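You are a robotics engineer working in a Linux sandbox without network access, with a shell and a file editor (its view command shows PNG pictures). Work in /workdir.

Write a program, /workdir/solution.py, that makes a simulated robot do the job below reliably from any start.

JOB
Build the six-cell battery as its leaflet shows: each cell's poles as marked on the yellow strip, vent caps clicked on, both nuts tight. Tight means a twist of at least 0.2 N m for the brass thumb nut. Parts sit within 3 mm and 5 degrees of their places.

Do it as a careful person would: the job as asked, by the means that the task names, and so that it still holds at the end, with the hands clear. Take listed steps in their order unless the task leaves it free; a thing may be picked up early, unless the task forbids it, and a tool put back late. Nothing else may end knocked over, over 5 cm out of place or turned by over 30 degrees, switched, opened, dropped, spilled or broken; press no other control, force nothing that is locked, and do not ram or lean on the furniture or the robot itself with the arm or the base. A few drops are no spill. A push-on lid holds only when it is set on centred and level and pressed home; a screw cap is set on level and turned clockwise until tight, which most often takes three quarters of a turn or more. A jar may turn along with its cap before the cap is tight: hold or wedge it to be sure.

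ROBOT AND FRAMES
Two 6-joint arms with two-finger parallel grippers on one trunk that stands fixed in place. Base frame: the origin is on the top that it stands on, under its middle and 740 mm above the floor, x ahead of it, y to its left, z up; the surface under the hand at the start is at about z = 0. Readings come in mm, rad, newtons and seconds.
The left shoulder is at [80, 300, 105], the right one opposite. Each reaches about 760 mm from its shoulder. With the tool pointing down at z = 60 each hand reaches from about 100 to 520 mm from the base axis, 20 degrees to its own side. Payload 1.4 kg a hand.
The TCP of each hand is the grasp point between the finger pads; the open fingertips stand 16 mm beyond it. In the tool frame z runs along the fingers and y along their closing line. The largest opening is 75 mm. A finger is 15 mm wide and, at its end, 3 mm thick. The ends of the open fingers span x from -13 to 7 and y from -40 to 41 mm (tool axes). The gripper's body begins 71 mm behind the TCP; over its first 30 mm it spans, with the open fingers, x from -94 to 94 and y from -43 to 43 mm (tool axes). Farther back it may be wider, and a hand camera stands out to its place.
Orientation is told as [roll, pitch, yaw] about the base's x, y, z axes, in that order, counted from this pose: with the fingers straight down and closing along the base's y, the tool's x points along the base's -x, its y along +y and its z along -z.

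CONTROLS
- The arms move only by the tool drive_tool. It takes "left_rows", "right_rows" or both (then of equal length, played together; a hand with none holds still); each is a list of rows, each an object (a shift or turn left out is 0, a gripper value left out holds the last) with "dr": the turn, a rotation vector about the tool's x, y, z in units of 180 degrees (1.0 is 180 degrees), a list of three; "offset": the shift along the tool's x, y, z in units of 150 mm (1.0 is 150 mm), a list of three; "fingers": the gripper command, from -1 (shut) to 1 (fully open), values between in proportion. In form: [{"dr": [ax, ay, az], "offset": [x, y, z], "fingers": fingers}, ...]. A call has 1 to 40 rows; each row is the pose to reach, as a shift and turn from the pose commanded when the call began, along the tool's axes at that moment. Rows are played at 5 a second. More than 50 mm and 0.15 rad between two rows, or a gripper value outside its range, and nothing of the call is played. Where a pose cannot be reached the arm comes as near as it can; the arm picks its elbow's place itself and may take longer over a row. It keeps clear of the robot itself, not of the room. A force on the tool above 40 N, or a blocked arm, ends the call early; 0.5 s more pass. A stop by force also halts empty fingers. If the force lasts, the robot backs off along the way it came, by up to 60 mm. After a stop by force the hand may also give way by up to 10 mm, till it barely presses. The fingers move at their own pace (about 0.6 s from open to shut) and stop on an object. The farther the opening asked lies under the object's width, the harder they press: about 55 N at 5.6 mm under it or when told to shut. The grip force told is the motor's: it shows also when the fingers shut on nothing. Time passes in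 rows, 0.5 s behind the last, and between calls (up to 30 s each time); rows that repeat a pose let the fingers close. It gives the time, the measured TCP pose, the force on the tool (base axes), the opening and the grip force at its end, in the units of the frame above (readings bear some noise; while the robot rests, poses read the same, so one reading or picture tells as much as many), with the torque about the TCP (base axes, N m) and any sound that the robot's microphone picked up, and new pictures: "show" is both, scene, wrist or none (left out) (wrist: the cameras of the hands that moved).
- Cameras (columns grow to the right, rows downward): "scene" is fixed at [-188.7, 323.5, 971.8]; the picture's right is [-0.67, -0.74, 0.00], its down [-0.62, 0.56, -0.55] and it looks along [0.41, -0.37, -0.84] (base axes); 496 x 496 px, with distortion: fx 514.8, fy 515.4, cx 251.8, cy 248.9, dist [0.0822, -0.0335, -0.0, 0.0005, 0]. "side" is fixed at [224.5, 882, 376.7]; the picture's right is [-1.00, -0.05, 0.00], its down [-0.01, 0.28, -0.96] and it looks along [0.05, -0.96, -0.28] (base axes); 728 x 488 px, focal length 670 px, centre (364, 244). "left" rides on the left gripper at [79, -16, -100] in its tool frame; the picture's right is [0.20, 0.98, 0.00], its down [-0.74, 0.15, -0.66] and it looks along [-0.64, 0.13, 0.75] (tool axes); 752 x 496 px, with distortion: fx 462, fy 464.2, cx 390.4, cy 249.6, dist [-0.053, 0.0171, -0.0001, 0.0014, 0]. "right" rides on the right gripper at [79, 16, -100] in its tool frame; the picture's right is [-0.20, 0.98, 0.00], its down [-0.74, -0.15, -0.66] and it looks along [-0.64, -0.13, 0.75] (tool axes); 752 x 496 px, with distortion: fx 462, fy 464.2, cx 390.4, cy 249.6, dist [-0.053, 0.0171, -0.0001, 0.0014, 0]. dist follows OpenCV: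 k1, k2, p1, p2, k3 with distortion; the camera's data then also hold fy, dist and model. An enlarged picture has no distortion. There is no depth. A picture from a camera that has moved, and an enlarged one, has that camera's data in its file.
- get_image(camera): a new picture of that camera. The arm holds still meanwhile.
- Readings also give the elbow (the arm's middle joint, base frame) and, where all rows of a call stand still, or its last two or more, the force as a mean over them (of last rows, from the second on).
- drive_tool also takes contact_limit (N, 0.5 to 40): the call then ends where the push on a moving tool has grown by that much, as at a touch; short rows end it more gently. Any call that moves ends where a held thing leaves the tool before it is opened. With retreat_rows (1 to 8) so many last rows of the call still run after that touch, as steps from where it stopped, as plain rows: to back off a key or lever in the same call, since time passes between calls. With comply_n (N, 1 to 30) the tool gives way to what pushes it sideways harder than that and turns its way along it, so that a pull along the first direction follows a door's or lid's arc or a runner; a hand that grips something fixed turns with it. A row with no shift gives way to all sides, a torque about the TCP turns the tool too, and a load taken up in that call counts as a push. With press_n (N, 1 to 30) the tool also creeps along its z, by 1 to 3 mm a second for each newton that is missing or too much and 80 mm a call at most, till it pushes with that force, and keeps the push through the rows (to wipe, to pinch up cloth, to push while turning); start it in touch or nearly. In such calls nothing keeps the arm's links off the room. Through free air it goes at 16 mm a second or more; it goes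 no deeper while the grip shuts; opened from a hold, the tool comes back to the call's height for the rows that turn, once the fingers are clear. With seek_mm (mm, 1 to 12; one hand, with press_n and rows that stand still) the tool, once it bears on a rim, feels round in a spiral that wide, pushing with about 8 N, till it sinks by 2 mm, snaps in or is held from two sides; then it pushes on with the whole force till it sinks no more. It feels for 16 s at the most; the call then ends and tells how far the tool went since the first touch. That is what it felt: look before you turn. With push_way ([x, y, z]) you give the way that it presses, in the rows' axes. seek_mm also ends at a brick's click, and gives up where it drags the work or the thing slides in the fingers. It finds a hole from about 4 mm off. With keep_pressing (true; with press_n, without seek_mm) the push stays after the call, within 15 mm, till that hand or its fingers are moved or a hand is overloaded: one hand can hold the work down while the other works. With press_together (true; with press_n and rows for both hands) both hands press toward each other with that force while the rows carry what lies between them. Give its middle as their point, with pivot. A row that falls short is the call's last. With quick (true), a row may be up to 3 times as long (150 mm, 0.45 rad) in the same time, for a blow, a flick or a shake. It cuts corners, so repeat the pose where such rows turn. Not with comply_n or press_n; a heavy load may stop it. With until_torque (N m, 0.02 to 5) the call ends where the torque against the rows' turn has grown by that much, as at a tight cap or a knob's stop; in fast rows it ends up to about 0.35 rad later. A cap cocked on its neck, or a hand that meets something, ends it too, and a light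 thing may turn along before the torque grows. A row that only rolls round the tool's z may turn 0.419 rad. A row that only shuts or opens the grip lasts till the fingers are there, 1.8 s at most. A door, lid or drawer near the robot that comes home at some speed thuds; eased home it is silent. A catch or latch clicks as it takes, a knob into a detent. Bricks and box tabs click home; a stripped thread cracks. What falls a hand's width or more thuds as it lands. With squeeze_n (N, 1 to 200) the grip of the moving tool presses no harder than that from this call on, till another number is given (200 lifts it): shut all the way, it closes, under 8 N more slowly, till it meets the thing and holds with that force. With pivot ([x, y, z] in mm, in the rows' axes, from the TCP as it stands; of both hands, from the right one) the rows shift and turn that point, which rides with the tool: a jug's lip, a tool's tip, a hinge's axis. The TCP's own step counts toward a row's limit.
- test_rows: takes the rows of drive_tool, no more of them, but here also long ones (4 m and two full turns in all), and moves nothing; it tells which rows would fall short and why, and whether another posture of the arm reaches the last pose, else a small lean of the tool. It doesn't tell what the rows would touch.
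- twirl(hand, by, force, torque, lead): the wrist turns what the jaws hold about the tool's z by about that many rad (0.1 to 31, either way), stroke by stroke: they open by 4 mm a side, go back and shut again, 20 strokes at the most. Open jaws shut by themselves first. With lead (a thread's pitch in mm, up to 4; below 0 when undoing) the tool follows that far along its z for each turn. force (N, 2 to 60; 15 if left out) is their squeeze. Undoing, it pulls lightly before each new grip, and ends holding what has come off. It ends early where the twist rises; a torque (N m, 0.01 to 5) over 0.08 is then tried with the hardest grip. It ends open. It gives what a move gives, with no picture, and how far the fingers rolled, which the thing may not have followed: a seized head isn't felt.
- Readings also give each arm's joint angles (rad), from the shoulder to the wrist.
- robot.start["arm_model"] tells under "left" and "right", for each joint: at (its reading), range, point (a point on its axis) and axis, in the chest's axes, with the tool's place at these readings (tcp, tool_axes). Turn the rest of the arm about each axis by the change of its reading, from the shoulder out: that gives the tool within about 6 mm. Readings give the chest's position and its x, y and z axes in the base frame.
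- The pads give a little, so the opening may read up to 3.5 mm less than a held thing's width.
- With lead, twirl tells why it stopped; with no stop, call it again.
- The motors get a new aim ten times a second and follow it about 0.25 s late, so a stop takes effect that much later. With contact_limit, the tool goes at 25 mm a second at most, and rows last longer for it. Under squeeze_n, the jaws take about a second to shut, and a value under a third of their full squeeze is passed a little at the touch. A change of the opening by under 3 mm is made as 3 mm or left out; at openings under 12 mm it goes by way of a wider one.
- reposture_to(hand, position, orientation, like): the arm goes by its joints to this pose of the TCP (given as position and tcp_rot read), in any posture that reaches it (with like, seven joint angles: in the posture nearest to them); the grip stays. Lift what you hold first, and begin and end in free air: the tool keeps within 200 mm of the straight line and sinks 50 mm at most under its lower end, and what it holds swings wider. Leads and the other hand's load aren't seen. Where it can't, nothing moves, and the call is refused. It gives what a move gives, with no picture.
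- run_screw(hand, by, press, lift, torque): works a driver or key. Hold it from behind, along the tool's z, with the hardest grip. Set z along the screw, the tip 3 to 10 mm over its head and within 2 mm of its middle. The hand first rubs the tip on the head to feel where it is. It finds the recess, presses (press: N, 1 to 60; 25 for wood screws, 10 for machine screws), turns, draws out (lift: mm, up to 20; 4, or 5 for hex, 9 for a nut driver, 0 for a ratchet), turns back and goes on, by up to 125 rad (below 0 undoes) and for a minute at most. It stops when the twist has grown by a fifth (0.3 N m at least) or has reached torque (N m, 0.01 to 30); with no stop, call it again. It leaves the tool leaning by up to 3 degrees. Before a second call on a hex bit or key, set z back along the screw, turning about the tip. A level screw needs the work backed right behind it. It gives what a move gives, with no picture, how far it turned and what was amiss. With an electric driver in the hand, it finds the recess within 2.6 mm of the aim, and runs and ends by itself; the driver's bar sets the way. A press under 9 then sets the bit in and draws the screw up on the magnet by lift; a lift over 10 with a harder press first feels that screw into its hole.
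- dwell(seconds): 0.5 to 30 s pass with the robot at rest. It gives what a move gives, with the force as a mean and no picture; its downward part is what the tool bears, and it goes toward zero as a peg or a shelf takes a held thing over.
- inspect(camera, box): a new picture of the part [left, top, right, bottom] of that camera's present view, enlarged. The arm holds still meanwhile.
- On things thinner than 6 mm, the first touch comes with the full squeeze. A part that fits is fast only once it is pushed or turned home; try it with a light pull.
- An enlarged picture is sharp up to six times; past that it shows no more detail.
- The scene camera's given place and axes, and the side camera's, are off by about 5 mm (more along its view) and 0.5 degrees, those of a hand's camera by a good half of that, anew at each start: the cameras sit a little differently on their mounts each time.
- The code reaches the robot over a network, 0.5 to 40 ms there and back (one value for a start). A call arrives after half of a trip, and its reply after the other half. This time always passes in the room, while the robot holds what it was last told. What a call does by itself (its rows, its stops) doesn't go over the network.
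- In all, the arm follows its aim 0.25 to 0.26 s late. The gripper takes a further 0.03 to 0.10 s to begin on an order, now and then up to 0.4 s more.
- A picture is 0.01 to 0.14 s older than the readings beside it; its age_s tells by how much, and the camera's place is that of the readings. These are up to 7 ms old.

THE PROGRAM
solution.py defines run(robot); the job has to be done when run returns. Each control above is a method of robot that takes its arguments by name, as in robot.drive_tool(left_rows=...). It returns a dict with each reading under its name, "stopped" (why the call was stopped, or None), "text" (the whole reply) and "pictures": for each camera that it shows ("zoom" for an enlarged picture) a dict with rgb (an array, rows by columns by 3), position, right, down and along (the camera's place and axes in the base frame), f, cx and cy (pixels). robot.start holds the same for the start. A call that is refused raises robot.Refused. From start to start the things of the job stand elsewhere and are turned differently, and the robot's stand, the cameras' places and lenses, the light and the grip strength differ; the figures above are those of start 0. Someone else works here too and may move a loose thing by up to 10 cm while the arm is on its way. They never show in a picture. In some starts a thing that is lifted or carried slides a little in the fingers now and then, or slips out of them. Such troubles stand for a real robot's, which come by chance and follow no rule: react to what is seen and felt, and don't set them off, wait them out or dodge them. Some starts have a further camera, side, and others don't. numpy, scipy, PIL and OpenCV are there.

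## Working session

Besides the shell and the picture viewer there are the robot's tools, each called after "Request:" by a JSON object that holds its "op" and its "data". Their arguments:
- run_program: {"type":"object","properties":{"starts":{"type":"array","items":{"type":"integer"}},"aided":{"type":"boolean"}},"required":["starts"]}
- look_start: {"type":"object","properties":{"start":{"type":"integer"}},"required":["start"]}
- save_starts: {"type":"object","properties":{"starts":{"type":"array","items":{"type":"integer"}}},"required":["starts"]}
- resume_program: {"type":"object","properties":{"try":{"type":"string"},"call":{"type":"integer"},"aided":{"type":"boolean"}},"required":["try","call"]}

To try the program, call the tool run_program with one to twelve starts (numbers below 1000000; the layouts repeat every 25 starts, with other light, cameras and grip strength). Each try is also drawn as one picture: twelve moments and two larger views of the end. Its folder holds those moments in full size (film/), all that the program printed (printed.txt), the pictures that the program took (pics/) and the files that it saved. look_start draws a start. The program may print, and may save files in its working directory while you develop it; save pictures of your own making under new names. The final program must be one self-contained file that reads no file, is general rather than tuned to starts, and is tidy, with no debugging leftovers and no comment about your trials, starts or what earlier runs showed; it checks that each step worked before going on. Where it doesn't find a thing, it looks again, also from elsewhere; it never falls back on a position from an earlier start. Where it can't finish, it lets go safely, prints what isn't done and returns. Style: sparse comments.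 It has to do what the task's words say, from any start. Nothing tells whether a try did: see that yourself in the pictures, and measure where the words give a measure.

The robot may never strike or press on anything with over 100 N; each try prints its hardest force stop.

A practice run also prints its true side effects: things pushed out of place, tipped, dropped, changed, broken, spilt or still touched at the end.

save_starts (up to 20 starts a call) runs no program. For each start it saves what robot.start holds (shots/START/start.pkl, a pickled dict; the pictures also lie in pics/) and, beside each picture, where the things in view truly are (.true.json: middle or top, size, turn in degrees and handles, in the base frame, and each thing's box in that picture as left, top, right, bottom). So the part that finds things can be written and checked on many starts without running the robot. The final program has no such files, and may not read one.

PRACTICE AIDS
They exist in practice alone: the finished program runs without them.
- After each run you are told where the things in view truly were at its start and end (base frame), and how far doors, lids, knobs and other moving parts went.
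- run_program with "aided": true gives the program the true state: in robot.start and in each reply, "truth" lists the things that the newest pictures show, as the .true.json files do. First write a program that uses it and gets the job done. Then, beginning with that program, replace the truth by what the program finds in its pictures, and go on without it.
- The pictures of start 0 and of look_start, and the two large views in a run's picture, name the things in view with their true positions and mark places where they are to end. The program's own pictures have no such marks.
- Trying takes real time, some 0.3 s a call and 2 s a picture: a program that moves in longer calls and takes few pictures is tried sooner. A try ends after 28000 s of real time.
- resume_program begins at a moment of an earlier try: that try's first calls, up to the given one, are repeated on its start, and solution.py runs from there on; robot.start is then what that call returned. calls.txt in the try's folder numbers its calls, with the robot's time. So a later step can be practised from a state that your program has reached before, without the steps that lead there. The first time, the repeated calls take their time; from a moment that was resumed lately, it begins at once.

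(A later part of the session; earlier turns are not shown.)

```bash
cd /workdir && cat src/10_geometry.py src/20_shapes.py src/30_view.py
```

```text
"""Builds the six-cell battery: cells, vent caps, links, cover and thumb nuts, in the leaflet's order."""
import cv2
import numpy as np

cv2.setNumThreads(1)
X, Y, Z = np.eye(3)
DEG = np.pi / 180


# ---------------------------------------------------------------- geometry

def turn(v):
    return cv2.Rodrigues(np.asarray(v, float))[0]


def turn_of(R):
    return cv2.Rodrigues(np.ascontiguousarray(R[:3, :3]))[0].ravel()


def pose(p=(0, 0, 0), R=None):
    T = np.eye(4)
    T[:3, 3] = p
    if R is not None:
        T[:3, :3] = R
    return T


def flat(x, y, yaw=0.0, z=0.0):
    return pose((x, y, z), turn(Z * yaw))


def yaw_of(T):
    return np.arctan2(T[1, 0] - T[0, 1], T[0, 0] + T[1, 1])


def inv(T):
    return pose(-T[:3, :3].T @ T[:3, 3], T[:3, :3].T)


def move(T, P):
    return np.asarray(P) @ T[:3, :3].T + T[:3, 3]


def carry(T, P):
    """The same points under many poses."""
    return P @ T[..., :3, :3].swapaxes(-1, -2) + T[..., None, :3, 3]


def nudge(v):
    return pose(v[:3], turn(v[3:]))


def nudge_of(T):
    return np.r_[T[:3, 3], turn_of(T)]


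def skew(v):
    return np.array([[0, -v[2], v[1]], [v[2], 0, -v[0]], [-v[1], v[0], 0]])


def adjoint(T):
    """Carries a small nudge in frame T over to the frame that T is given in."""
    A = np.zeros((6, 6))
    A[:3, :3] = A[3:, 3:] = T[:3, :3]
    A[:3, 3:] = skew(T[:3, 3]) @ T[:3, :3]
    return A


def spread(mm, deg):
    return np.diag(np.r_[np.broadcast_to(mm, 3), np.broadcast_to(deg, 3) * DEG] ** 2)


def norm(v):
    return np.linalg.norm(v, axis=-1)


def unit(v):
    return v / (norm(v)[..., None] + 1e-12)


def wrap(a):
    return (a + np.pi) % (2 * np.pi) - np.pi


def lean(T):
    return np.arccos(np.clip(T[2, 2], -1, 1))


def between(at, s, rows):
    return np.array([np.interp(at, s, column) for column in np.transpose(rows)]).T


def square(R):
    u, _, v = np.linalg.svd(R)
    return u @ v


def spin(axis, a):
    """Rotations about one base axis, for an array of angles."""
    R = np.zeros(np.shape(a) + (3, 3))
    i, j = (axis + 1) % 3, (axis + 2) % 3
    R[..., axis, axis] = 1
    R[..., i, i] = R[..., j, j] = np.cos(a)
    R[..., j, i] = np.sin(a)
    R[..., i, j] = -R[..., j, i]
    return R


DOWN = np.diag([-1.0, 1, -1])


class Chain:
    """An arm's kinematics. Joints: slew, shoulder, elbow, wrist pitch, wrist lean, roll."""
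    UPPER, FORE, CRANK, WRIST, OUT = 264.0, 245.0, 60.0, 74.0, 20.0
    TIP = np.array([44.0, 0, 166.25])
    USED = [0, 1, 3, 4, 5, 6]

    def __init__(self, model, chest):
        axis = np.array(model['axis'])[self.USED]
        self.base = np.r_[model['point'][0][:2], round(chest[2])]
        s = np.sign(axis[0, 2])
        self.sign = np.array([s, 1, 1, 1, -s, -s])
        self.zero = np.array([0, 0, 0, 0, np.pi / 2, 0])
        ends = (np.array(model['range'])[self.USED].T - self.zero) * self.sign
        self.low, self.high = ends.min(0), ends.max(0)

    def joints(self, reading):
        return (np.array(reading)[self.USED] - self.zero) * self.sign

    def links(self, q):
        """Shoulder, elbow, wrist pitch and wrist points, and the tool pose."""
        a, b, c, d, e, g = np.moveaxis(q, -1, 0)
        r = np.cumsum([self.OUT + 0 * a, self.UPPER * np.sin(b),
                       self.FORE * np.sin(b + c) - self.CRANK * np.cos(b + c), self.WRIST * np.sin(b + c + d)], 0)
        z = np.cumsum([0 * a, self.UPPER * np.cos(b),
                       self.FORE * np.cos(b + c) + self.CRANK * np.sin(b + c), self.WRIST * np.cos(b + c + d)], 0)
        points = np.stack([r * np.cos(a), r * np.sin(a), z], -1) + self.base
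        T = np.zeros(np.shape(a) + (4, 4))
        T[..., :3, :3] = spin(2, a) @ spin(1, b + c + d - np.pi) @ spin(0, e) @ spin(2, g) @ DOWN
        T[..., :3, 3] = points[3] + T[..., :3, :3] @ self.TIP
        T[..., 3, 3] = 1
        return points, T

    def tool(self, q):
        return self.links(q)[1]

    def jacobian(self, q):
        """The tool's nudge, in its own axes, per joint turn."""
        points, T = self.links(q)
        side = spin(2, q[0])[:, 1]
        axes = np.array([Z, side, side, side, spin(2, q[0]) @ spin(1, q[1:4].sum() - np.pi)[:, 0], -T[:3, 2]])
        arms = T[:3, 3] - np.vstack([self.base, points, points[3]])
        return np.vstack([T[:3, :3].T @ np.cross(axes, arms).T, T[:3, :3].T @ axes.T])

    def solve(self, T):
        """Joint angles for tool poses, and how far (rad) they stay within the joints' ranges."""
        w = T[..., :3, 3] - T[..., :3, :3] @ self.TIP - self.base
        a = np.arctan2(w[..., 1], w[..., 0])
        M = spin(2, -a) @ T[..., :3, :3] @ DOWN
        pitch = np.arctan2(M[..., 0, 2], M[..., 2, 2])
        r = norm(w[..., :2]) - self.OUT + self.WRIST * np.sin(pitch)
        z = w[..., 2] + self.WRIST * np.cos(pitch)
        fore = np.hypot(self.FORE, self.CRANK)
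        cos = (r * r + z * z - self.UPPER ** 2 - fore ** 2) / (2 * self.UPPER * fore)
        bend = np.arccos(np.clip(cos, -1, 1))
        b = np.arctan2(r, z) - np.arctan2(fore * np.sin(bend), self.UPPER + fore * np.cos(bend))
        c = bend + np.arctan2(self.CRANK, self.FORE)
        q = np.stack([a, b, c, pitch + np.pi - b - c, np.arcsin(np.clip(-M[..., 1, 2], -1, 1)),
                      np.arctan2(M[..., 1, 0], M[..., 1, 1])], -1)
        return q, np.minimum(self.room(q), 2 * (1.005 - cos))

    def room(self, q):
        return np.minimum(q - self.low, self.high - q).min(-1)


# ---------------------------------------------------------------- the parts' shapes (mm)

WOOD, BLUE, STRIP, RED, BLACK, CREAM, STEEL, ORANGE, COPPER, YELLOW, BRASS, CLEAR, DARK, MARK, PAPER, FINGER = range(16)

PITCH, FLOOR, RIM, STUD, STUD_TOP = 42.0, 7.6, 45.5, 143.0, 143.0
LID, COLLAR, NOZZLE, POST_TOP, POST = 90.0, 93.0, 96.3, 105.0, 17.5
LINK_TOP, PLATE = 23.0, 5.0


class Shape:
    """A part's solids, and sample points on the edges that show in a picture."""

    def __init__(self, step):
        self.step, self.boxes, self.rods, self.edges = step, [], [], []

    def _add(self, P, along, n1, n2, radius, inner, outer, hint):
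        rows = [np.broadcast_to(np.asarray(v, float), P.shape) for v in (along, n1, n2, hint)]
        self.edges.append(np.c_[P, *rows, np.tile([radius, inner, outer], (len(P), 1))])

    def _dots(self, a, b):
        a, b = np.asarray(a, float), np.asarray(b, float)
        n = max(1, round(norm(b - a) / self.step))
        return a + ((np.arange(n) + 0.5) / n)[:, None] * (b - a), unit(b - a)

    def corner(self, a, b, n1, n2, stuff, radius=0.0):
        self._add(*self._dots(a, b), n1, n2, radius, stuff, -1, np.add(n1, n2))

    def border(self, a, b, face, inner, outer, outward):
        self._add(*self._dots(a, b), face, face, 0, inner, outer, outward)

    def solid(self, lo, hi, stuff):
        self.boxes.append(np.r_[np.minimum(lo, hi), np.maximum(lo, hi), stuff])

    def box(self, lo, hi, stuff, radius=0.0, without=(), solid=True):
        """without: outward normals of the faces that lie against something and have no edges."""
        ends = np.array([np.minimum(lo, hi) + radius, np.maximum(lo, hi) - radius])
        if solid:
            self.solid(ends[0] - 0.5 * radius, ends[1] + 0.5 * radius, stuff)
        for k in range(3):
            i, j = (k + 1) % 3, (k + 2) % 3
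            for si, sj in ((0, 0), (0, 1), (1, 0), (1, 1)):
                n1, n2 = np.eye(3)[i] * (2 * si - 1), np.eye(3)[j] * (2 * sj - 1)
                if not any(n1 @ w > 0.5 or n2 @ w > 0.5 for w in without):
                    e = ends.copy()
                    e[:, i], e[:, j] = ends[si, i], ends[sj, j]
                    self.corner(e[0], e[1], n1, n2, stuff, radius)

    def _round(self, r, face):
        n = int(np.clip(2 * np.pi * r / self.step * 1.5, 8, 36))
        u = np.roll(np.abs(face), 1)
        t = np.arange(n)[:, None] * 2 * np.pi / n
        out = np.cos(t) * u + np.sin(t) * np.cross(face, u)
        return out, np.cross(face, out)

    def disc(self, centre, r, face, inner, outer, hole=False):
        out, along = self._round(r, face)
        self._add(centre + r * out, along, face, face, 0, inner, outer, -out if hole else out)

    def rim(self, centre, r, face, stuff, radius=0.0):
        out, along = self._round(r, face)
        self._add(centre + (r - radius) * out - radius * face, along, face, out, radius, stuff, -1, face + out)

    def rod(self, x, y, z0, z1, r, stuff, sides=True):
        self.rods.append([x, y, z0, z1, r, stuff])
        for s in (-1, 1) if sides else ():
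            self._add(*self._dots((x, y, z0), (x, y, z1)), 0, 0, s * r, stuff, -1, 0)

    def done(self, key, unseen=()):
        self.key = np.array(key, float)
        self.boxes = np.array(self.boxes, np.float32).reshape(-1, 7)
        self.rods = np.array(self.rods, np.float32).reshape(-1, 6)
        self.edges = np.vstack(self.edges)
        r = self.rods
        self.hull = np.vstack([self.boxes[:, :6], np.c_[r[:, :2] - r[:, 4:5], r[:, 2], r[:, :2] + r[:, 4:5], r[:, 3]], *unseen])
        self.lo, self.hi = self.hull[:, :3].min(0), self.hull[:, 3:].max(0)
        self.middle, self.size = (self.lo + self.hi) / 2, norm(self.hi - self.lo) / 2
        lines = [np.linspace(a, b, 2 + int((b - a) / 27)) for a, b in zip(self.lo, self.hi)]
        self.bulk = np.stack(np.meshgrid(*lines), -1).reshape(-1, 3)
        return self

    def cast(self, eye, rays, shrink=0.25):
        """How far along each ray the part is first hit, and the stuff there."""
        eye, d = eye.astype(np.float32), rays.astype(np.float32) + np.float32(1e-9)
        b, r = self.boxes, self.rods
        near, far = np.float32(0), np.float32(np.inf)
        for k in range(3):
            t0, t1 = (b[:, k] + shrink - eye[k]) / d[:, k, None], (b[:, k + 3] - shrink - eye[k]) / d[:, k, None]
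            near, far = np.maximum(near, np.minimum(t0, t1)), np.minimum(far, np.maximum(t0, t1))
        hits = np.where(near < far, near, np.inf)
        e = eye[:2] - r[:, :2]
        a = (d[:, :2] ** 2).sum(1)[:, None]
        mid = -(d[:, :2] @ e.T) / a
        off = d[:, :1] * e[:, 1] - d[:, 1:2] * e[:, 0]
        half = np.sqrt(np.maximum(a * (r[:, 4] - shrink) ** 2 - off ** 2, 0)) / a
        t0, t1 = (r[:, 2] + shrink - eye[2]) / d[:, 2:], (r[:, 3] - shrink - eye[2]) / d[:, 2:]
        near, far = np.maximum(mid - half, np.minimum(t0, t1)), np.minimum(mid + half, np.maximum(t0, t1))
        hits = np.c_[hits, np.where((near < far) & (near > 0), near, np.inf)]
        return hits.min(1), np.r_[b[:, 6], r[:, 5]].astype(int)[hits.argmin(1)]

    def outline(self, eye):
        """Edge points that face the eye: place, direction, way out, stuff inside and outside (-1: behind)."""
        E = self.edges
        P, along, n1, n2, hint, radius = E[:, :3], E[:, 3:6], E[:, 6:9], E[:, 9:12], E[:, 12:15], E[:, 15]
        view = unit(P - eye)
        out = unit(np.cross(along, view))
        side = ~hint.any(1)
        out *= np.where(side, np.sign(radius), np.where((out * hint).sum(1) < 0, -1, 1))[:, None]
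        f1, f2 = (n1 * view).sum(1) < 0, (n2 * view).sum(1) < 0
        inner, outer = E[:, 16].astype(int), E[:, 17].astype(int)
        crease = f1 & f2 & (outer < 0)
        keep = (f1 | f2 | side) & ~(crease & (radius > 0.6)) & (norm(np.cross(along, view)) > 0.15)
        keep &= (outer < 0) | ((n1 * view).sum(1) < -0.2)
        P = P + np.abs(radius)[:, None] * np.where(crease[:, None], unit(hint), out)
        return P[keep], along[keep], out[keep], inner[keep], np.where(crease, inner, outer)[keep]


def cell_shape():
    s = Shape(3.0)
    s.box((-16, -26, 0), (16, 26, 78), CREAM, 1.5, [Z])
    s.box((-16, -10, 78), (16, 10, LID), CREAM, 0.5, [Y, -Y, -Z])
    s.rod(0, 0, LID, NOZZLE - 2, 4.5, CREAM, False)
    s.rod(0, 0, LID, NOZZLE, 3.0, CREAM, False)
    s.disc((0, 0, NOZZLE), 2.5, Z, DARK, CREAM)
    for k, stuff in ((-1, RED), (1, BLACK)):
        s.box((-16, 10 * k, 78), (16, 26 * k, LID), stuff, 0.5, [-k * Y, -Z])
        s.border((-16, 10 * k, LID), (16, 10 * k, LID), Z, stuff, CREAM, -k * Y)
        s.border((-16, 26 * k, 78.2), (16, 26 * k, 78.2), k * Y, stuff, CREAM, -Z)
        for j in (-1, 1):
            s.border((16 * j, 10 * k, 78), (16 * j, 10 * k, LID), j * X, stuff, CREAM, -k * Y)
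            s.border((16 * j, 10 * k, 78.2), (16 * j, 26 * k, 78.2), j * X, stuff, CREAM, -Z)
        s.rod(0, POST * k, LID, COLLAR, 6, stuff, False)
        s.rod(0, POST * k, COLLAR, 100.5, 3.5, STEEL)
        s.rod(0, POST * k, 100.5, POST_TOP, 2.2, STEEL, False)
        s.rim((0, POST * k, POST_TOP), 2, Z, STEEL)
    return s.done((0, -18, 88))


def carrier_shape():
    s = Shape(5.0)
    half, wide = 126.4, 31.4
    s.box((-156, -40, 1.5), (156, 40, FLOOR), BLUE, 0.5, [-Z])
    s.box((-half, -wide, FLOOR), (half, wide, RIM), BLUE, 0, [-Z], False)
    for k in (-1, 1):
        s.solid((-half, wide * k, FLOOR), (half, 26.6 * k, 42.5), BLUE)
        s.solid((-half, wide * k, FLOOR), (half, 30 * k, RIM - 0.5), BLUE)
        s.rod(STUD * k, 0, 12, STUD_TOP - 1.5, 2.9, STEEL)
        s.rim((STUD * k, 0, STUD_TOP), 2, Z, STEEL)
    for i in range(7):
        x = (i - 3) * PITCH
        s.solid((max(x - 4.4, -half), -27, FLOOR), (min(x + 4.4, half), 27, 42.5), BLUE)
    for i in range(6):
        x = (i - 2.5) * PITCH
        for k in (-1, 1):
            s.corner((x + 16.6 * k, -23, 41.5), (x + 16.6 * k, 23, 41.5), -k * X, Z, BLUE)
            s.corner((x - 13, 26.6 * k, 41.5), (x + 13, 26.6 * k, 41.5), -k * Y, Z, BLUE)
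    return s.done((0, 0, 25))


def link_shape():
    s = Shape(1.5)
    s.box((-29, -7, 0), (29, 7, 3.7), COPPER)
    s.box((-11.9, -6.9, 2.5), (11.9, 6.9, LINK_TOP), ORANGE, 1.5, [-Z])
    for k in (-1, 1):
        s.disc((PITCH / 2 * k, 0, 3.7), 4.3, Z, COPPER, -2, hole=True)
    return s.done((0, 0, 12))


def cap_shape():
    s = Shape(1.2)
    s.rod(0, 0, 5, 14.5, 8, YELLOW)
    s.rod(0, 0, 0, 15.7, 7.5, YELLOW, False)
    s.rim((0, 0, 16.1), 8, Z, YELLOW, 1.6)
    s.rim((0, 0, 0), 7.6, -Z, YELLOW)
    s.disc((0, 0, 16.1), 0.9, Z, DARK, YELLOW)
    return s.done((0, 0, 9))


def nut_shape():
    s = Shape(1.5)
    s.rod(0, 0, 5.5, 15.5, 12.8, BRASS)
    s.rod(0, 0, 0, 5.5, 7, BRASS, False)
    s.rim((0, 0, 16), 12.5, Z, BRASS)
    s.rim((0, 0, 5), 12.5, -Z, BRASS)
    s.disc((0, 0, 16), 3.1, Z, DARK, BRASS)
    return s.done((0, 0, 11))


def cover_shape():
    s = Shape(3.0)
    s.box((-49.8, -7.5, 24), (49.8, 7.5, 40), BLACK, 2.0)
    for k in (-1, 1):
        s.box((36.2 * k, -7.4, PLATE - 1), (49.8 * k, 7.4, 25), BLACK, 1.0, [Z, -Z])
        s.disc((STUD * k, 0, PLATE), 4.2, Z, CLEAR, -2, hole=True)
    s.step = 7.0
    s.box((-156, -28, 0), (156, 28, PLATE), CLEAR, 0, [], False)
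    return s.done((0, 0, 27), [(-156, -28, 0, 156, 28, PLATE)])


def leaflet_shape():
    s = Shape(10.0)
    s.box((0, -215.5, 0), (2, 215.5, 305), PAPER)
    return s.done((0, 0, 152))


SHAPES = dict(carrier=carrier_shape(), cell=cell_shape(), cap=cap_shape(), link=link_shape(),
              cover=cover_shape(), nut=nut_shape(), leaflet=leaflet_shape())

# One finger, y counted from its inner face: the outline that its camera sees, and two convex pieces that hold it.
FINGER_LINE = np.array([(6.2, 22.5, -47.6), (6.1, 7.7, -11.5), (5.9, 2.6, 16), (5.9, 0.1, 16), (-4.9, 0.1, 16),
                        (-17.3, 0.15, 2.5), (-51.9, 2.4, -36.1)])
FINGER_PIECES = [np.array([(6, 0, 16), (6, 2.7, 16), (-5, 0, 16), (-5, 2.7, 16), (6, 0, -12), (6, 7.8, -12), (-30, 0, -12),
                           (-30, 3, -12)]),
                 np.array([(6, 0, -11), (6, 7.7, -11), (-30, 0, -11), (6, 23, -48), (6, 0, -48), (-62, 1, -48), (6, 25, -80),
                           (6, 0, -80), (-80, 1, -70), (-60, 20, -70)])]


def finger_shape(opening):
    s = Shape(1.5)
    s.solid((0, 0, -200), (1, 1, -199), BLACK)
    for side in (-1, 1):
        line = (FINGER_LINE + (0, opening / 2, 0)) * (1, side, 1)
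        for a, b, out in zip(line, line[1:], (Y * side, Y * side, Z, -X, -X, -X)):
            s.border(a, b, unit(X - Z), FINGER, WOOD, out)
    return s.done((0, 0, 0))


def camera_mount(side):
    R = np.array([[0.2029, -0.7386, -0.6429], [0.9792, 0.153, 0.1332], [0, -0.6565, 0.7543]])
    return pose((78.65, -16.35 * side, -99.7), square(np.diag([1, side, 1]) @ R @ np.diag([side, 1, 1])))


def beads(*stops):
    """Balls (x, y, z, radius) strung closely along a line of such balls."""
    stops = np.array(stops, float)
    counts = [int(norm(b[:3] - a[:3]) / (a[3] + b[3] + 3) * 1.4) + 1 for a, b in zip(stops, stops[1:])]
    return np.vstack([np.linspace(a, b, n, endpoint=False) for a, b, n in zip(stops, stops[1:], counts)] + [stops[-1]])


FINGER_BALLS = np.vstack([beads((4.5, 1.4, 14.6, 1.5), (2.5, 4, -11, 4), (-3, 13, -52, 12)),
                          beads((-3.5, 1.4, 14.6, 1.5), (-15, 2.3, 1.5, 2.5), (-46, 5, -35, 5), (-76, 11, -60, 11)),
                          beads((-6, 3, -2, 3), (-28, 12, -50, 12)), [(-50, 12, -56, 11)]])


def hand_balls(side):
    rails = [beads((x, -34, -74, 15), (x, 34, -74, 15)) for x in (-76, -44, -12)]
    return np.vstack(rails + [beads((-44, 0, -105, 34), (-44, 0, -190, 34)), [(-78, 0, -98, 20)],
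                              beads((-5, -4 * side, -120, 11), (62, -14 * side, -110, 10)), [(85, -17 * side, -107, 21)]])


POLE_BALLS = beads((-2, 0, 15, 60), (-5, 0, 85, 44), (-150, 0, 620, 32))


# ---------------------------------------------------------------- pictures

TABLE_RGB = np.array([200.0, 160, 100])
# Colours of each stuff once the table reads TABLE_RGB: log red/green, log green/blue, log brightness, and their spreads.
COLOURS = {
    WOOD: [(.215, .45, 0, .03, .06, .3)],
    BLUE: [(-.27, -.19, -.8, .09, .08, .45)],
    STRIP: [(.28, 1.3, -.5, .06, .3, .3)],
    RED: [(1.17, .22, -.45, .2, .13, .3), (.7, .12, -.25, .15, .08, .25)],
    BLACK: [(.05, .08, -1.1, .05, .06, .33), (.17, .28, -1.3, .06, .1, .27)],
    CREAM: [(.07, .23, .2, .035, .05, .25), (.17, .39, -.1, .04, .06, .3)],
    STEEL: [(.08, .13, -.3, .08, .09, .45), (.2, .33, -.45, .06, .06, .25)],
    ORANGE: [(.76, 1.0, -.35, .07, .22, .3), (.55, .55, 0, .08, .1, .15)],
    COPPER: [(.6, .62, -.6, .1, .16, .3), (.37, .42, -.3, .06, .07, .35)],
    YELLOW: [(.25, 1.6, -.2, .055, .3, .32), (.12, .9, .15, .035, .1, .15)],
    BRASS: [(.35, 1.1, -.8, .08, .22, .4), (.24, .95, .1, .06, .13, .25)],
    CLEAR: [(.1, .22, 0, .04, .06, .3)],
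    DARK: [(.15, .3, -1.4, .2, .4, .45)],
    MARK: [(1.1, .3, -.7, .25, .2, .35), (.15, .25, -1.5, .12, .2, .4)],
    PAPER: [(.03, .06, .2, .035, .05, .25)],
    FINGER: [(.13, .25, -1.15, .07, .12, .25)],
}


def tint(rgb):
    v = np.log(rgb + 10.0)
    return np.stack([v[..., 0] - v[..., 1], v[..., 1] - v[..., 2], np.log((rgb.mean(-1) + 10) / 163)], -1)


def colour_table():
    shades = tint(np.indices((64, 64, 80)).reshape(3, -1).T[:, ::-1] * 4 + 2.0).astype(np.float32)
    table = np.zeros((len(COLOURS), len(shades)), np.float32)
    for stuff, blobs in COLOURS.items():
        for blob in np.array(blobs, np.float32):
            far = (((shades - blob[:3]) / blob[3:]) ** 2).sum(1)
            table[stuff] = np.maximum(table[stuff], 1 / (1 + (far / 7) ** 3))
    return table, shades[:, 2].copy()


LIKENESS, BRIGHTNESS = colour_table()
SHADE = np.array([blobs[0][2] for blobs in COLOURS.values()], np.float32)


def table_colour(rgb, before):
    """The bare table's colour in a picture; the earlier value where too little of it shows."""
    px = cv2.blur(rgb, (3, 3))[::6, ::6].reshape(-1, 3).astype(float)
    t = tint(px * (1 if before is None else TABLE_RGB / before))
    if before is None:
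        near = (abs(t[:, 0] - 0.25) < 0.17) & (abs(t[:, 1] - 0.6) < 0.27)
        near &= t[:, 2] > np.percentile(t[near, 2] if near.any() else t[:, 2], 30)
    else:
        near = (abs(t[:, 0] - 0.22) < 0.06) & (abs(t[:, 1] - 0.47) < 0.12) & (t[:, 2] > -0.8)
    if near.mean() < 0.04:
        return TABLE_RGB if before is None else before
    return np.median(px[near], 0)


class View:
    """A picture without distortion, its colours levelled by the table's."""

    def __init__(self, shot, wood, fixed=False):
        rgb, self.fixed = np.ascontiguousarray(shot['rgb']), fixed
        self.given = pose(shot['position'], square(np.c_[shot['right'], shot['down'], shot['along']]))
        self.focal = np.array([shot['f'], shot.get('fy', shot['f'])])
        self.centre = np.array([shot['cx'], shot['cy']]) - 0.5
        self.size = np.array(rgb.shape[1::-1])
        self.clear = np.ones(rgb.shape[:2], np.uint8)
        if shot.get('dist') is not None:
            K = np.c_[np.r_[np.diag(self.focal), [[0, 0]]], np.r_[self.centre, 1]]
            grid = cv2.initUndistortRectifyMap(K, np.array(shot['dist'], float), None, K, rgb.shape[1::-1], cv2.CV_32F)
            rgb = cv2.remap(rgb, *grid, cv2.INTER_CUBIC, borderMode=cv2.BORDER_REPLICATE)
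            self.clear = cv2.remap(self.clear, *grid, cv2.INTER_NEAREST)
        self.clear[[0, 1, -2, -1]] = self.clear[:, [0, 1, -2, -1]] = 0
        self.wood = table_colour(rgb, wood)
        self.rgb = cv2.GaussianBlur(rgb.astype(np.float32) * np.float32(TABLE_RGB / self.wood), (0, 0), 0.7)
        c = np.minimum(self.rgb * 0.25, [79, 63, 63]).astype(np.int32)
        self.code = (c[..., 2] * 64 + c[..., 1]) * 80 + c[..., 0]

    def pixels(self, P):
        return P[..., :2] / np.maximum(P[..., 2:], 1) * self.focal + self.centre

    def rays(self, uv):
        x = (uv - self.centre) / self.focal
        return unit(np.concatenate([x, np.ones_like(x[..., :1])], -1))

    def at(self, layer, uv):
        u = np.clip(uv[..., 0] + 0.5, 0, self.size[0] - 1).astype(np.int32)
        v = np.clip(uv[..., 1] + 0.5, 0, self.size[1] - 1).astype(np.int32)
        return layer[v, u]

    def like(self, stuff):
        return LIKENESS[stuff][self.code]

    def hide(self, P, margin=0, layer=None):
        """Takes the outline of these points (camera frame) out of the picture."""
        P = P[P[:, 2] > 8]
        if len(P) > 2:
            hull = cv2.convexHull(np.clip(self.pixels(P), -5000, 5000).astype(np.int32))
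            layer = self.clear if layer is None else layer
            cv2.fillConvexPoly(layer, hull, 0)
            if margin:
                cv2.polylines(layer, [hull], True, 0, 2 * margin)

    def hide_balls(self, P, radii):
        for (u, v), z, r in zip(self.pixels(P), P[:, 2], radii):
            if z > 60 and abs(u) + abs(v) < 9000:
                cv2.circle(self.clear, (int(u), int(v)), int(r * self.focal[0] / z), 0, -1)

    def spots(self, weight, least):
        """Middles and areas of the patches where the weight is high."""
        _, _, stats, middles = cv2.connectedComponentsWithStats(np.uint8(weight > 0.5) & self.clear)
        big = np.nonzero(stats[1:, 4] >= least)[0] + 1
        return middles[big], stats[big, 4]


# ---------------------------------------------------------------- fitting a shape to a picture

RANDOM = np.random.default_rng(0).standard_normal((1500, 6))


class Outline:
    """The edge points of a part that a camera can see. T and the others' poses are in the camera's frame."""

    def __init__(self, view, shape, T, others, most=260, cut=True):
        eye = inv(T)[:3, 3]
        P, along, out, inner, outer = shape.outline(eye)
        self.whole = len(P)
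        Pc = move(T, P)
        keep = np.nonzero((Pc[:, 2] > 25) & (view.at(view.clear, view.pixels(Pc)) >= cut))[0]
        if len(keep) > 2 * most:
            keep = keep[np.argsort(RANDOM[keep % 1500, 0])[:2 * most]]
        P, along, out, inner, outer, Pc = (a[keep] for a in (P, along, out, inner, outer, Pc))
        far = norm(Pc)
        gap = np.maximum(2 * far / view.focal[0], 0.5)[:, None] * (out @ T[:3, :3].T)
        rays = unit(np.r_[Pc, Pc + gap])
        depth, stuff = shape.cast(eye, rays @ T[:3, :3])
        hidden = depth[:len(P)] < far - 1.5
        for other, To in others:
            middle = move(To, other.middle)
            if (norm(np.cross(rays, middle)) < other.size).any():
                d, s = other.cast(inv(To)[:3, 3], rays @ To[:3, :3], 0)
                hidden |= np.minimum(d[:len(P)], d[len(P):]) < far - 1.5
                depth, stuff = np.minimum(d, depth), np.where(d < depth, s, stuff)
        behind = np.where(np.isfinite(depth), stuff, WOOD)[len(P):]
        seen = np.nonzero(~hidden)[0]
        self.share = len(seen) / max(len(P), 1) * min(1, len(P) / min(self.whole, 2 * most))
        seen = seen[np.argsort(RANDOM[seen, 1])[:most]]
        self.P, self.along, self.out, self.inner = P[seen], along[seen], out[seen], inner[seen]
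        self.outer = np.where(outer < 0, behind, outer)[seen]

    def project(self, view, T):
        """Pixels, outward normals in the picture, and the pixels' change per nudge of the part."""
        Pc, R = move(T, self.P), T[:3, :3]
        z = np.maximum(Pc[:, 2], 10)[:, None, None]
        D = (R[:2] - Pc[:, :2, None] / z * R[2]) * view.focal[:, None] / z
        t = (D @ self.along[:, :, None])[..., 0]
        n = unit(t[:, ::-1] * [1, -1])
        n *= np.sign((n * (D @ self.out[:, :, None])[..., 0]).sum(1))[:, None]
        return view.pixels(Pc), n, np.concatenate([D, np.cross(self.P[:, None], D)], 2)

    def match(self, view, uv, n, width):
        """How well the colours on both sides of the edges agree with the part's, for many placings at once."""
        inside, outside = view.at(view.code, uv - min(width, 3) * n), view.at(view.code, uv + width * n)
        a = LIKENESS[self.inner, inside]
        step = a - LIKENESS[self.inner, outside]
        step += 0.5 * (LIKENESS[self.outer, outside] - LIKENESS[self.outer, inside])
        drop = np.clip(SHADE[self.inner] - SHADE[self.outer], -1, 1)
        step += drop * np.clip(1.5 * (BRIGHTNESS[inside] - BRIGHTNESS[outside]), -0.7, 0.7)
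        weight = np.where(np.isin(self.inner, (CREAM, STEEL, CLEAR)), 0.5, 1)
        return (np.where(view.at(view.clear, uv), 0.6 * a + step, 0.6) * weight).mean(-1)

    def edges(self, view, uv, n, reach):
        """Where along each normal the picture has a fitting edge, and how sure that is."""
        s = np.arange(-reach - 2, reach + 2.01, 0.5)
        grid = (uv[:, None] + s[:, None] * n[:, None]).astype(np.float32)
        rgb = cv2.remap(view.rgb, grid, None, cv2.INTER_LINEAR, borderMode=cv2.BORDER_REPLICATE)
        d = rgb[:, 3:] - rgb[:, :-3]
        slope = norm(d + 1.2 * (d - d.mean(-1, keepdims=True)))
        slope = (slope[:, 1:] + slope[:, :-1]) / 2
        left, mid, right = slope[:, 1:-3], slope[:, 2:-2], slope[:, 3:-1]
        strength = (mid / (rgb[:, 4:-4].mean(-1) + 25)) ** 2
        like = LIKENESS[self.inner[:, None], view.at(view.code, grid)]
        differs = (self.inner != self.outer)[:, None]
        sure = strength / (strength + 0.012) * (0.2 + 0.8 * like[:, :-8]) * (1 - 0.5 * differs * like[:, 8:])
        sure *= (mid >= left) & (mid > right) & (view.at(view.clear, grid[:, 4:-4]) > 0)
        k = np.arange(len(uv)), np.argmax(sure * np.exp(-(s[4:-4] / reach) ** 2), 1)
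        bend = np.maximum(2 * mid[k] - left[k] - right[k], 1e-6)
        return s[4:-4][k[1]] + np.clip(0.25 * (right[k] - left[k]) / bend, -0.3, 0.3), sure[k], like[k]


def search(view, line, T, cov):
    """The likeliest nudge by the colours alone, from draws that close in on it."""
    uv, n, J = line.project(view, T)
    info, mean, size = np.linalg.inv(cov), np.zeros(6), np.ptp(uv, axis=0).min()
    for count in (1500, 600, 400, 400, 400, 400):
        blur = np.sqrt(np.einsum('nij,jk,nik->n', J, cov, J).mean() / 2)
        if blur < 1.3:
            break
        draws = mean + 1.3 * np.r_[[[0] * 6], RANDOM[:count]] @ np.linalg.cholesky(cov).T
        spots = np.float32(uv) + (np.float32(draws) @ np.float32(J.reshape(-1, 6).T)).reshape(len(draws), -1, 2)
        score = line.match(view, spots, np.float32(n), np.clip(0.4 * blur, 1.5, max(size / 5, 1.5)))
        best = draws[np.argsort(((draws @ info) * draws).sum(1) * 0.006 - score)[:25]]
        share = unit(np.arange(25.0, 0, -1)) ** 2
        mean = share @ best
        cov = 0.8 * (best - mean).T * share @ (best - mean) + 0.06 * cov
    return mean


class Fit:
    """A part's pose in a picture, from a guess T and its covariance. shift is the nudge from the guess."""

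    def __init__(self, view, shape, T, cov, others=()):
        self.T, self.shift, self.info, self.score, self.count, self.share = T, np.zeros(6), np.zeros((6, 6)), 0, 0, 0
        self.surprise = 0
        line = Outline(view, shape, T, others, 150)
        if len(line.P) < 12:
            return
        prior, self.shift = np.linalg.inv(cov), search(view, line, T, cov)
        for reach in (6, 4, 3, 2, 2):
            self.T = T @ nudge(self.shift)
            if reach > 2:
                line = Outline(view, shape, self.T, others)
            self.count, self.share = len(line.P), line.share
            if self.count < 12:
                return
            uv, n, J = line.project(view, self.T)
            off, sure, like = line.edges(view, uv, n, reach)
            J, step = (n[:, None] @ J)[:, 0], np.zeros(6)
            for _ in range(4):
                miss = off - J @ step
                w = sure / (1 + (miss / (0.3 * reach)) ** 2) * min(1, 60 / self.count) / 0.4
                self.info = J.T * w @ J
                step = np.linalg.solve(self.info + prior, J.T @ (w * off) - prior @ self.shift)
            self.shift = self.shift + step
        self.T, self.line, self.hit = T @ nudge(self.shift), line, np.minimum(2 * sure, 1) * (abs(miss) < 1.2)
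        self.score = (self.hit * (0.3 + 0.7 * like)).mean()
        self.surprise = self.shift @ prior @ self.shift
```

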